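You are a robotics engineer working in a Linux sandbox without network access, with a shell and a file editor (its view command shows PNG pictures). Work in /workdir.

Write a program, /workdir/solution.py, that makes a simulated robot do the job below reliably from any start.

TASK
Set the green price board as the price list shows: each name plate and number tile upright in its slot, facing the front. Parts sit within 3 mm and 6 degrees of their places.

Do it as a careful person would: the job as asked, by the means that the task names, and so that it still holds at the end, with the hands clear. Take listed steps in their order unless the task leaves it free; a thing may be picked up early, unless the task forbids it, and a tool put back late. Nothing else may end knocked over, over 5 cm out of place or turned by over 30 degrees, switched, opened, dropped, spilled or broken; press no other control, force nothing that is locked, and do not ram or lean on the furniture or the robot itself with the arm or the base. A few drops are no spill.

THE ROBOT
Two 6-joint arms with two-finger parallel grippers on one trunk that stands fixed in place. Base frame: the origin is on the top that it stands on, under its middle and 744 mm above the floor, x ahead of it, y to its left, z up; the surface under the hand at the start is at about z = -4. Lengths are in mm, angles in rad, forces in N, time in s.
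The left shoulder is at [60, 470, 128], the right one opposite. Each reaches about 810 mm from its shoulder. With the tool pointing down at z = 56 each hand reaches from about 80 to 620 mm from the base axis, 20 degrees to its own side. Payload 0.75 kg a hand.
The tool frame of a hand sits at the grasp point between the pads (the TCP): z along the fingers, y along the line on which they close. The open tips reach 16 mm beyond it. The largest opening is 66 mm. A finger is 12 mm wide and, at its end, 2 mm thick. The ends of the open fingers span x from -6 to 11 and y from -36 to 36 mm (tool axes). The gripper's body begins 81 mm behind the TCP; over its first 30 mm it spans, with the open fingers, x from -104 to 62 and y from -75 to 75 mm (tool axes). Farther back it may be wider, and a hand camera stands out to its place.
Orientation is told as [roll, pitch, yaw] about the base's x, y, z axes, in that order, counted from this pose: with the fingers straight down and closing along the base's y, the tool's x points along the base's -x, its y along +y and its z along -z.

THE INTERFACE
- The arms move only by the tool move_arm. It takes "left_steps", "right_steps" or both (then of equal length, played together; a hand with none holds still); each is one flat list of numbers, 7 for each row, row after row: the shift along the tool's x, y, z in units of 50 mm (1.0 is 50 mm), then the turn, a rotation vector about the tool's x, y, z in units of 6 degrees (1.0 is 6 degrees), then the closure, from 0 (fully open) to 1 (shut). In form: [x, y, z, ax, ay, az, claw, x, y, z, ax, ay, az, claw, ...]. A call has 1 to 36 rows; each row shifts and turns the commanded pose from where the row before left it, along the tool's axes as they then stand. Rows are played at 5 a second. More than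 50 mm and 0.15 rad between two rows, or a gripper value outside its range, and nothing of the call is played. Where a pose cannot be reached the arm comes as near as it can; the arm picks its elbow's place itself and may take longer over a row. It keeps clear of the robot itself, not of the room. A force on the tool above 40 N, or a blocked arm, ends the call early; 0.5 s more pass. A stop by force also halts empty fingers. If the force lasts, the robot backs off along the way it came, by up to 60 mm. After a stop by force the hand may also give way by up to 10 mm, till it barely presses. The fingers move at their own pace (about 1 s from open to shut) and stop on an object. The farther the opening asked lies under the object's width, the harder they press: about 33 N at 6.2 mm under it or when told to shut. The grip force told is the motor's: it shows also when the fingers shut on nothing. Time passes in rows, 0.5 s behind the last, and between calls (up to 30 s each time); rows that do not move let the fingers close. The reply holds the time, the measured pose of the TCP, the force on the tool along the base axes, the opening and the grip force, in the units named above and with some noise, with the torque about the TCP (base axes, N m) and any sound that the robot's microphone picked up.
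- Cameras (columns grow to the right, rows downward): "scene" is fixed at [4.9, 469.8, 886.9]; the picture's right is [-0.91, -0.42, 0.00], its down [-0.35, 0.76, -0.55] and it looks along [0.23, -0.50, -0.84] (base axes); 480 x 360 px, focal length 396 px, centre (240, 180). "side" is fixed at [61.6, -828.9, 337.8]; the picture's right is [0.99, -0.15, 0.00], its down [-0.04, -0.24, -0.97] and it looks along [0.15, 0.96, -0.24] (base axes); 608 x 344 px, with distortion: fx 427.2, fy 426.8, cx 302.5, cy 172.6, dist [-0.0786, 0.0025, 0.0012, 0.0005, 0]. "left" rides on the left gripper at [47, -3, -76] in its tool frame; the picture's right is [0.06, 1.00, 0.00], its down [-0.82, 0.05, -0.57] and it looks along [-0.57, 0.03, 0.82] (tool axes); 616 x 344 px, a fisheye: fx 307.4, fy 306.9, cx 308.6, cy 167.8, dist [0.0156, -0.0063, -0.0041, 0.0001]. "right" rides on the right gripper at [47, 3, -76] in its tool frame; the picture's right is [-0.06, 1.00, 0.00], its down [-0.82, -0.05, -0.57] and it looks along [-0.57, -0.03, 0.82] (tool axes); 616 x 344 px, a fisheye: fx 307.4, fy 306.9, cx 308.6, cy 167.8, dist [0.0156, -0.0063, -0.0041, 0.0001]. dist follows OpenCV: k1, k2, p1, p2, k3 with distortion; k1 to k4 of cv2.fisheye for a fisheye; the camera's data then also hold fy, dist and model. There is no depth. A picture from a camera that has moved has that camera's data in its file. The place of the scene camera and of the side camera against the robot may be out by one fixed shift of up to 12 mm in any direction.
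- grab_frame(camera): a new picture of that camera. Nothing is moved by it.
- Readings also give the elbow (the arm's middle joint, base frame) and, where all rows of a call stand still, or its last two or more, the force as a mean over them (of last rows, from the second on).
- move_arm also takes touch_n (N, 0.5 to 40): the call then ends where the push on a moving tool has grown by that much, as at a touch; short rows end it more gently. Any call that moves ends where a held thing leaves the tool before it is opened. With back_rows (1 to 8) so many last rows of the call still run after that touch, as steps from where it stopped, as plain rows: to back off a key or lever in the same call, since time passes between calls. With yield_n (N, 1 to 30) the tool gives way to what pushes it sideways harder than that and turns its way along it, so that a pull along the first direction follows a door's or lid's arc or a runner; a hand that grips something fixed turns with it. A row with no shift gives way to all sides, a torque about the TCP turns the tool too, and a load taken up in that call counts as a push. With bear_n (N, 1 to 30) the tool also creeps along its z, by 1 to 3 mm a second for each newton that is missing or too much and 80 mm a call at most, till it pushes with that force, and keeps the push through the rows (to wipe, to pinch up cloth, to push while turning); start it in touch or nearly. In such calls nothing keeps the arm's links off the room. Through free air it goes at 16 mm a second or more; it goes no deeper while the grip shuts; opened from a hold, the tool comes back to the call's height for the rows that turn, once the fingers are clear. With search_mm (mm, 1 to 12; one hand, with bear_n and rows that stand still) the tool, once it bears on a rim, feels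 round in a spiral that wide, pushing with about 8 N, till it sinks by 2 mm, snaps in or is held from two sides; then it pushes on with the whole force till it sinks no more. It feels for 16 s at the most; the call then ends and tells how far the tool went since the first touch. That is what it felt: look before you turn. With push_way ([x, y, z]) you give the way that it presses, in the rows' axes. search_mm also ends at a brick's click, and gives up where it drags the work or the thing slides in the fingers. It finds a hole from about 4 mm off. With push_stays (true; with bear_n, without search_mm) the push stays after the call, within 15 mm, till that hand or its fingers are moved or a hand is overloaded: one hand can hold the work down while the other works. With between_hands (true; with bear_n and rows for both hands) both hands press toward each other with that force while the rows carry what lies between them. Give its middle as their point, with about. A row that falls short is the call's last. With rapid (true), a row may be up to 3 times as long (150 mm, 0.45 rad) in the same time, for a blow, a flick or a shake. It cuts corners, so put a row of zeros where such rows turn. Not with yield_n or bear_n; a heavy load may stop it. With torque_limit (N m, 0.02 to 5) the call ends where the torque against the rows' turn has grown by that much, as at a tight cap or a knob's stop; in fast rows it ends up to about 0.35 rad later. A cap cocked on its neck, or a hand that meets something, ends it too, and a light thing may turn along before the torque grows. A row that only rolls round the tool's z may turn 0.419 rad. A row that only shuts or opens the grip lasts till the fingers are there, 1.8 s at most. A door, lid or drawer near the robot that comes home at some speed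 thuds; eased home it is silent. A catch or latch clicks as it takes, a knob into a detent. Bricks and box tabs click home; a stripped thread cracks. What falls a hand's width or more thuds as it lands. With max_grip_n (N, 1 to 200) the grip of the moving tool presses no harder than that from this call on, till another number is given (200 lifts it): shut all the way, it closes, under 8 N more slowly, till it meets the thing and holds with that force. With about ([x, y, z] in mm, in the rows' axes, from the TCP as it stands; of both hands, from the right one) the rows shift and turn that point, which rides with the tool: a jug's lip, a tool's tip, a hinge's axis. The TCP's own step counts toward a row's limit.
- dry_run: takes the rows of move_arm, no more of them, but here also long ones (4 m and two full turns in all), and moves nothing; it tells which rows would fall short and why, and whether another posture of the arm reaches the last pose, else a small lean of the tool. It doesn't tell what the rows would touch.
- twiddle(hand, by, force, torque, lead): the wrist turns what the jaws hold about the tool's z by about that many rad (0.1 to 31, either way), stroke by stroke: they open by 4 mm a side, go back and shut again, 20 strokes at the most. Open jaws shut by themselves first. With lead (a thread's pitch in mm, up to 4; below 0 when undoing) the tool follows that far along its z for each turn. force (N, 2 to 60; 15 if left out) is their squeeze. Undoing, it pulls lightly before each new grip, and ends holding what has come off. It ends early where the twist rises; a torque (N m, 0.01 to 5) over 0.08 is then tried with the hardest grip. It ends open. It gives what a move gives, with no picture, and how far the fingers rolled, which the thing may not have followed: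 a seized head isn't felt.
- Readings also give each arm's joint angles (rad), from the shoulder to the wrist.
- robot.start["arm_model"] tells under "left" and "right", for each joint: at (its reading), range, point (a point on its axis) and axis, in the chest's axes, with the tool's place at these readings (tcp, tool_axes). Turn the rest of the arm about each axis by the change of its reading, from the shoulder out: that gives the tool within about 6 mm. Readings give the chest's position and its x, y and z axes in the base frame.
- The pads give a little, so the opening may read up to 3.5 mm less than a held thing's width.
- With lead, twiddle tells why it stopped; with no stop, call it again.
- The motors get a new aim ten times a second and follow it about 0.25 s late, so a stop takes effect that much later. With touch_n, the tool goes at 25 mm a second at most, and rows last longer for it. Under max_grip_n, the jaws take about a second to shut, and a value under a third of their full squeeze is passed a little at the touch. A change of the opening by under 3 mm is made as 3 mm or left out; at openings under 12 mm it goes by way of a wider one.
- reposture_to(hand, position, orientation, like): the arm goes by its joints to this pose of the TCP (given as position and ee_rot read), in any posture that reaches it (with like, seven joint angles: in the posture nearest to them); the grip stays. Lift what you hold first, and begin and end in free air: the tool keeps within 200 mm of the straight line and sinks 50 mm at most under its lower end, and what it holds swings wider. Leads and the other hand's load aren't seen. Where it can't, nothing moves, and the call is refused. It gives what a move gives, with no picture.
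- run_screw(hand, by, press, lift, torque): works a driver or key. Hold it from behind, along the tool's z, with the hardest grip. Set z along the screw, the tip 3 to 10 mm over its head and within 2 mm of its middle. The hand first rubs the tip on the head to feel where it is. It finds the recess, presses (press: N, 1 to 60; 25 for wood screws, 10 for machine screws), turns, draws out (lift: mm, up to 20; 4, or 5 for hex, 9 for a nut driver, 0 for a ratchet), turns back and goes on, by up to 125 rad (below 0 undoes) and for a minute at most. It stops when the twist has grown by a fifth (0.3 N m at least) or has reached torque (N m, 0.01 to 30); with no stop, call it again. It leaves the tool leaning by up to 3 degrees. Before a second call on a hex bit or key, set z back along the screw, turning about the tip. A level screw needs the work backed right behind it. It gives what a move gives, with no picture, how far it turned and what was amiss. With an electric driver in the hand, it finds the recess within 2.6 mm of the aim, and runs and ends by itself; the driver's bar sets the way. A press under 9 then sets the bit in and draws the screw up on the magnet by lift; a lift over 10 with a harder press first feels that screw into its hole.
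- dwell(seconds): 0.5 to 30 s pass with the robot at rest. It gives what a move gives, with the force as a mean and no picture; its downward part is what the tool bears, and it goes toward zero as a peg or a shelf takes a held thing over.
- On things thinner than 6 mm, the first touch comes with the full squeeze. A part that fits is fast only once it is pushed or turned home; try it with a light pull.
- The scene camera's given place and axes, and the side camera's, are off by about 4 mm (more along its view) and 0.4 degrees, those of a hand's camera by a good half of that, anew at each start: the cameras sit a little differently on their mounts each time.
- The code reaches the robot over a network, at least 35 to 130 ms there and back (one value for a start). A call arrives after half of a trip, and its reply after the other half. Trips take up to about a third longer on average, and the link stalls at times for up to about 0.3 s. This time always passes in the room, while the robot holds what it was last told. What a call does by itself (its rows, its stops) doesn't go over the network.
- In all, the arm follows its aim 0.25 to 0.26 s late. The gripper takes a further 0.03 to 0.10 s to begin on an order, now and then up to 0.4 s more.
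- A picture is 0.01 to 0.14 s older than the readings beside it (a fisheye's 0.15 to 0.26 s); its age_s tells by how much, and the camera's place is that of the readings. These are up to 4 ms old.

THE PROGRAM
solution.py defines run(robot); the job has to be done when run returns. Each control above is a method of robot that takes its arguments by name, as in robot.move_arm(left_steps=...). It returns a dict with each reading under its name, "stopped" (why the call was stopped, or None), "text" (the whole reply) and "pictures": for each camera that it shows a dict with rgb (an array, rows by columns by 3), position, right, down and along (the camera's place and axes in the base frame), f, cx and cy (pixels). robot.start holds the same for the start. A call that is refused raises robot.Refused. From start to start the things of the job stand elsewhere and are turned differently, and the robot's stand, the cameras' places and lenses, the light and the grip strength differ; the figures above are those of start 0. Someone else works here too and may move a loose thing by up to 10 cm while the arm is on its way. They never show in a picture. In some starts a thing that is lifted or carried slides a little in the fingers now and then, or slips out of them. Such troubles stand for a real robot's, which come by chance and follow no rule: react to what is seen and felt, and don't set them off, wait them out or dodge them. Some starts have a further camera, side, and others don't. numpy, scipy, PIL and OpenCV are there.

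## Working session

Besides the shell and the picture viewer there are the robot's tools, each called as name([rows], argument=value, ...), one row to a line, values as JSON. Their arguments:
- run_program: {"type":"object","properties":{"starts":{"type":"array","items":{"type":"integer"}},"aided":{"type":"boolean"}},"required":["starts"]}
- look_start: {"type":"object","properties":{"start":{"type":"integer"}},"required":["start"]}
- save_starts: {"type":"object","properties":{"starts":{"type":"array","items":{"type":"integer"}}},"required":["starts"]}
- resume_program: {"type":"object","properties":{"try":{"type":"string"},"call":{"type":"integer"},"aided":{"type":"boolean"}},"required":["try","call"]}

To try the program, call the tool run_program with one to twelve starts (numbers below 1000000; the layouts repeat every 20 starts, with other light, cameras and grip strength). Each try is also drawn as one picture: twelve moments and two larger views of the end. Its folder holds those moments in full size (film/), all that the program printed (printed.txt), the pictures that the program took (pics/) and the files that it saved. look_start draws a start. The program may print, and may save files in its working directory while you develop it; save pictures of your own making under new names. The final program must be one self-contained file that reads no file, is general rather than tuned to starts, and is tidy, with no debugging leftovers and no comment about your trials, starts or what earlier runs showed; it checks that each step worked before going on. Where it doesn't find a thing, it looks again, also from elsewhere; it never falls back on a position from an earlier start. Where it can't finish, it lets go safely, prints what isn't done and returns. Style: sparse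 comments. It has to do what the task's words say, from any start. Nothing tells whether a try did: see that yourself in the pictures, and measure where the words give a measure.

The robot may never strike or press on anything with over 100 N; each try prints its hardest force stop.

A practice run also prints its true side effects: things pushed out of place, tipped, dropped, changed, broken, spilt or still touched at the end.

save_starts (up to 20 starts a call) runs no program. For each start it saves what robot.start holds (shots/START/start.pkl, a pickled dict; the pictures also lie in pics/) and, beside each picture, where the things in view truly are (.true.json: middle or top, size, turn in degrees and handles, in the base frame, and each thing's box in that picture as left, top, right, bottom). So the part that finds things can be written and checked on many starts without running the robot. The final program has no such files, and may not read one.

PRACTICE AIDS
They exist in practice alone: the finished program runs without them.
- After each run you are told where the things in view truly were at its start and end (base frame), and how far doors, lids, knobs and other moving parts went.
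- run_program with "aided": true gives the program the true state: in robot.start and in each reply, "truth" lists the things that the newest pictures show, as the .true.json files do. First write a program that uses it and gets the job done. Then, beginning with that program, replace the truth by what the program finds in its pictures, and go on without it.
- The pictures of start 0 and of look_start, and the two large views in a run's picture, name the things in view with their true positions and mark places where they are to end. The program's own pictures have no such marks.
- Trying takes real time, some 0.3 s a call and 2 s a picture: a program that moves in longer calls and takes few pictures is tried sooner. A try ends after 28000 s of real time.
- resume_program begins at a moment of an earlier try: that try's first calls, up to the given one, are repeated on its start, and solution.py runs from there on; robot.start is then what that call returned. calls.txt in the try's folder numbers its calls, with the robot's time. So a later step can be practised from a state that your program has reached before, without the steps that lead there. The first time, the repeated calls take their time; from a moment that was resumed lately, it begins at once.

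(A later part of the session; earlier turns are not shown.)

```bash
cd /workdir; ls runs/038_start322; head -5 runs/038_start322/calls.txt | cut -c1-250; for d in runs/037_* runs/038_*; do echo "$d $(grep -ciE 'left the tool|thud|stopp|refus' $d/calls.txt)"; done; cat > /tmp/m.py <<'E'
import numpy as np
# board x y z yaw ; kiwi 0 7 5 ; avocado 1 4 8 ; lime 0 5 9
D={306:"401 8 56 -88;348 93 34 -88;352 -23 34 -88;354 -79 34 -88;355 -121 34 -88;399 94 66 -88;402 -21 66 -88;404 -77 66 -88;405 -119 66 -88;449 96 98 -88;452 -20 98 -88;454 -76 98 -88;455 -118 98 -88",
307:"290 75 54 -86;233 157 32 -85;242 41 32 -85;247 -15 32 -85;251 -57 32 -86;283 160 64 -86;293 44 64 -86;297 -11 64 -85;300 -53 64 -86;333 165 96 -86;342 49 96 -85;347 -8 96 -86;350 -49 96 -86",
308:"307 -20 52 -90;258 66 30 -90;257 -50 30 -89;257 -106 30 -90;257 -148 30 -90;308 66 62 -90;307 -50 62 -90;307 -106 62 -90;307 -149 62 -90;357 66 94 -90;357 -51 94 -90;357 -107 94 -89;357 -148 94 -90",
309:"246 67 55 -78;179 140 33 -78;203 27 33 -78;214 -28 33 -78;223 -68 33 -78;227 152 65 -78;252 38 65 -78;263 -18 65 -78;273 -58 65 -78;276 162 97 -78;301 48 97 -78;313 -7 97 -78;321 -47 97 -78",
310:"311 38 56 -92;264 126 34 -91;260 10 34 -92;258 -46 34 -92;257 -88 34 -91;313 125 66 -92;310 9 66 -92;308 -48 66 -92;307 -90 66 -92;363 123 98 -92;360 7 98 -92;359 -49 98 -92;357 -92 98 -92",
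311:"345 79 56 -53;253 117 34 -53;324 24 34 -53;358 -20 34 -53;383 -54 34 -53;293 148 66 -53;363 55 66 -52;398 10 66 -53;423 -23 66 -53;332 178 98 -53;403 85 98 -53;437 41 98 -53;462 8 98 -53",
312:"366 72 52 -79;301 147 30 -79;323 34 30 -80;333 -21 30 -80;341 -62 30 -79;351 157 62 -79;372 43 62 -79;382 -12 62 -79;390 -54 62 -79;399 167 94 -79;421 52 94 -79;432 -2 94 -79;439 -44 94 -79",
313:"324 28 54 -89;272 114 32 -89;274 -3 32 -89;275 -58 32 -89;275 -100 32 -89;322 114 64 -89;324 -3 64 -89;325 -58 64 -89;325 -100 64 -89;372 115 96 -89;374 -1 96 -89;374 -58 96 -89;375 -99 96 -89",
314:"303 13 59 -100;270 107 37 -100;248 -7 37 -100;239 -62 37 -100;231 -103 37 -100;319 98 69 -100;298 -17 69 -100;288 -72 69 -100;280 -113 69 -100;368 89 101 -100;347 -25 101 -101;337 -80 101 -100;329 -122 101 -101",
315:"304 66 56 93;358 -17 34 93;352 98 34 93;349 154 34 93;347 196 34 94;308 -20 66 93;302 96 66 93;299 152 66 93;297 194 66 93;258 -22 98 93;252 93 98 93;249 149 98 93;247 191 98 93",
316:"313 82 53 -94;269 171 31 -94;261 55 31 -94;258 0 31 -94;255 -43 31 -94;319 167 63 -94;311 52 63 -94;307 -4 63 -94;305 -46 63 -94;369 164 95 -94;361 49 95 -94;357 -7 95 -94;354 -50 95 -94",
317:"291 41 51 -82;229 119 29 -82;246 4 29 -82;254 -51 29 -82;260 -93 29 -81;279 126 61 -82;295 11 61 -82;303 -45 61 -82;310 -85 61 -82;328 134 93 -82;345 19 93 -81;353 -38 93 -82;359 -79 93 -82",
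318:"370 57 56 -85;313 138 34 -85;323 22 34 -85;328 -34 34 -85;331 -75 34 -85;363 143 66 -85;372 27 66 -85;377 -29 66 -85;381 -71 66 -85;412 147 98 -85;423 32 98 -85;427 -25 98 -85;431 -67 98 -85",
319:"348 34 58 -107;325 131 36 -107;292 20 36 -107;276 -34 36 -107;264 -74 36 -107;373 117 68 -107;340 5 68 -107;323 -49 68 -107;311 -88 68 -107;421 102 100 -107;388 -9 100 -107;371 -63 100 -107;359 -103 100 -107",
320:"312 19 53 -99;276 112 31 -99;258 -3 31 -99;250 -58 31 -99;243 -99 31 -99;325 104 63 -99;308 -10 63 -99;299 -66 63 -99;292 -108 63 -99;375 97 95 -99;357 -18 95 -99;348 -73 95 -99;342 -115 95 -99",
321:"268 47 59 -109;249 144 37 -109;212 35 37 -109;194 -19 37 -109;180 -59 37 -109;296 128 69 -109;259 18 69 -109;241 -34 69 -109;228 -74 69 -109;343 113 101 -109;306 2 101 -108;288 -50 101 -109;275 -91 101 -109",
322:"306 15 55 -105;281 111 33 -105;250 -1 33 -105;235 -55 33 -105;223 -96 33 -105;329 98 65 -105;298 -14 65 -105;283 -68 65 -105;272 -108 65 -105;377 85 97 -105;346 -27 97 -105;331 -82 97 -105;320 -122 97 -106",
323:"261 46 57 -87;205 129 35 -87;213 13 35 -87;216 -43 35 -87;219 -86 35 -87;255 132 67 -87;262 15 67 -87;266 -40 67 -87;269 -82 67 -87;305 134 99 -87;312 19 99 -87;316 -37 99 -87;319 -80 99 -87"}
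S=np.array([(x,y,z) for y,z in((-50,-22),(0,10),(50,42)) for x in(-86,30,86,128)],float)
for k,s in D.items():
    a=np.array([[float(v) for v in r.split()] for r in s.split(';')]);b=a[0];t=np.radians(b[3])
    R=np.array([[np.cos(t),-np.sin(t),0],[np.sin(t),np.cos(t),0],[0,0,1]])
    print(k,'max mm %.1f'%np.linalg.norm(a[1:,:3]-b[:3]-S@R.T,axis=1).max(),'max deg',abs(a[1:,3]-b[3]).max())
E
python3 /tmp/m.py; cmp solution.py final_037.py && echo same; grep -nE "open\(|pickle|truth|imwrite|np\.load|np\.save|print\(" solution.py; grep -nE "#|\"\"\"" solution.py | grep -iE "start|trial|run |try|debug|earlier"; awk 'length>125' solution.py | wc -l
```

```text
calls.txt
film
film.png
pics
printed.txt
solution.py
1 0.8 s reposture_to
2 3.2 s move_arm
3 9.9 s move_arm
4 11.5 s move_arm
5 11.6 s grab_frame
runs/037_start306 0
runs/037_start307 0
runs/037_start308 0
runs/037_start309 0
runs/037_start310 0
runs/037_start311 0
runs/037_start312 0
runs/037_start313 0
runs/038_start314 0
runs/038_start315 0
runs/038_start316 0
runs/038_start317 0
runs/038_start318 0
runs/038_start319 0
runs/038_start320 0
runs/038_start321 0
runs/038_start322 0
runs/038_start323 0
306 max mm 1.1 max deg 0.0
307 max mm 2.1 max deg 1.0
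308 max mm 1.0 max deg 1.0
309 max mm 1.4 max deg 0.0
310 max mm 1.5 max deg 1.0
311 max mm 1.3 max deg 1.0
312 max mm 1.5 max deg 1.0
313 max mm 1.7 max deg 0.0
314 max mm 1.5 max deg 1.0
315 max mm 0.8 max deg 1.0
316 max mm 1.1 max deg 0.0
317 max mm 1.4 max deg 1.0
318 max mm 1.0 max deg 0.0
319 max mm 1.3 max deg 0.0
320 max mm 0.9 max deg 0.0
321 max mm 1.7 max deg 1.0
322 max mm 1.6 max deg 1.0
323 max mm 2.0 max deg 0.0
same
1882:            print(f"Not done: {('bottom', 'middle', 'top')[step]} line, " + (f"digit {column}" if column else "name"))
1883:        print(f"Last trouble: {self.trouble}" if self.undone() else "The price board is set.")
27:# ---------------------------------------------------------------- geometry
5
```

```bash
cd /workdir && python3 - <<'E'
import glob,itertools
for d in sorted(glob.glob('runs/03[78]_*')):
    c=[l.split()[3] for l in open(d+'/calls.txt') if len(l.split())>3]
    s=''.join({'move_arm':'m','grab_frame':'G','dry_run':'|','reposture_to':'R'}.get(x,'?') for x in c)
    parts=[p for p in s.split('|') if p]
    print(d[-3:],' '.join(f"{p.count('G')}/{len(p)}" for p in parts))
E
awk 'length>125{print FILENAME": "FNR": "length}' src/[1-8]*.py
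```

```text
306 8/23 1/3 1/2 1/2 1/3 1/2 1/2 6/24 6/24 6/25 6/22 6/25 6/22 6/23 6/23 6/23 6/24 6/25 6/30
307 8/23 1/3 1/2 1/2 1/3 1/2 1/2 6/23 6/22 6/22 6/23 6/26 6/24 6/23 6/32 6/23 6/22 10/30 6/24
308 22/55 1/2 1/3 1/2 1/3 1/2 1/2 6/24 6/23 6/21 6/21 6/21 6/22 6/23 6/22 6/22 6/21 10/34 6/23
309 8/23 1/2 1/3 1/2 1/3 1/2 6/24 6/23 6/24 6/22 6/23 6/23 6/22 6/22 6/24 6/21 6/23 6/24
310 8/23 1/3 1/2 1/2 1/3 1/2 1/2 6/23 6/22 6/22 6/26 6/22 6/24 6/23 6/22 6/24 6/25 6/24 6/25
311 8/23 1/2 1/3 1/2 1/3 1/2 1/2 6/22 8/30 6/24 6/23 8/36 6/25 6/25 6/25 6/28 6/25 10/36 6/23 8/27 6/26
312 8/23 1/3 1/2 1/2 1/3 1/2 1/2 6/23 6/24 6/22 6/21 6/23 6/23 6/21 6/26 6/23 6/22 8/27 6/25
313 8/23 1/3 1/2 1/2 1/3 1/2 6/27 6/23 6/21 6/22 6/25 6/22 6/25 6/22 6/26 6/22 6/24 6/25
314 8/23 1/2 1/3 1/2 1/3 1/2 1/2 6/24 6/26 6/26 6/24 6/22 6/26 6/25 6/25 6/23 6/23 6/21 6/28
315 8/23 1/2 1/3 1/2 1/3 1/2 1/2 6/26 6/26 6/25 6/26 6/24 6/25 6/23 6/24 6/23 6/27 6/26 6/28 6/23 6/25 6/26 6/24 6/24 6/26 6/27
316 8/23 1/3 1/2 1/2 1/3 1/2 1/2 6/22 6/27 6/24 6/23 6/24 6/29 6/21 6/23 6/27 6/22 6/23 6/28
317 8/23 1/2 1/3 1/2 1/3 1/2 6/24 6/22 6/23 6/26 6/24 6/25 6/22 6/26 6/24 6/25 6/22 6/25
318 8/23 1/2 1/3 1/2 1/3 1/2 1/2 6/23 6/21 6/23 6/26 6/23 6/21 6/30 6/22 6/30 8/26 6/22 6/24
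319 8/23 1/2 1/3 1/2 1/3 1/2 1/2 6/24 6/22 6/23 6/22 6/22 6/22 6/22 6/22 6/23 6/21 6/22 9/36
320 8/23 1/3 1/2 1/2 1/3 1/2 6/21 6/22 6/23 6/23 6/22 6/26 6/22 6/21 6/25 6/24 6/25 6/24
321 14/37 1/2 1/3 1/2 1/3 1/2 1/2 6/25 6/23 6/21 6/22 6/23 6/22 6/21 6/22 6/23 6/24 6/23 6/23
322 22/55 1/2 1/2 1/2 1/3 1/2 1/3 1/2 1/2 6/26 6/23 6/22 6/22 6/22 6/22 6/23 6/23 6/24 6/23 6/21 6/23
323 8/23 1/3 1/2 1/2 1/3 1/2 1/2 6/21 6/21 6/21 6/22 6/22 6/22 6/22 6/21 6/23 6/23 6/21 10/32
src/2_vision.py: 181: 126
src/4_arm.py: 172: 130
src/6_stray.py: 81: 129
src/6_stray.py: 119: 129
src/7_rescue.py: 2: 128
```

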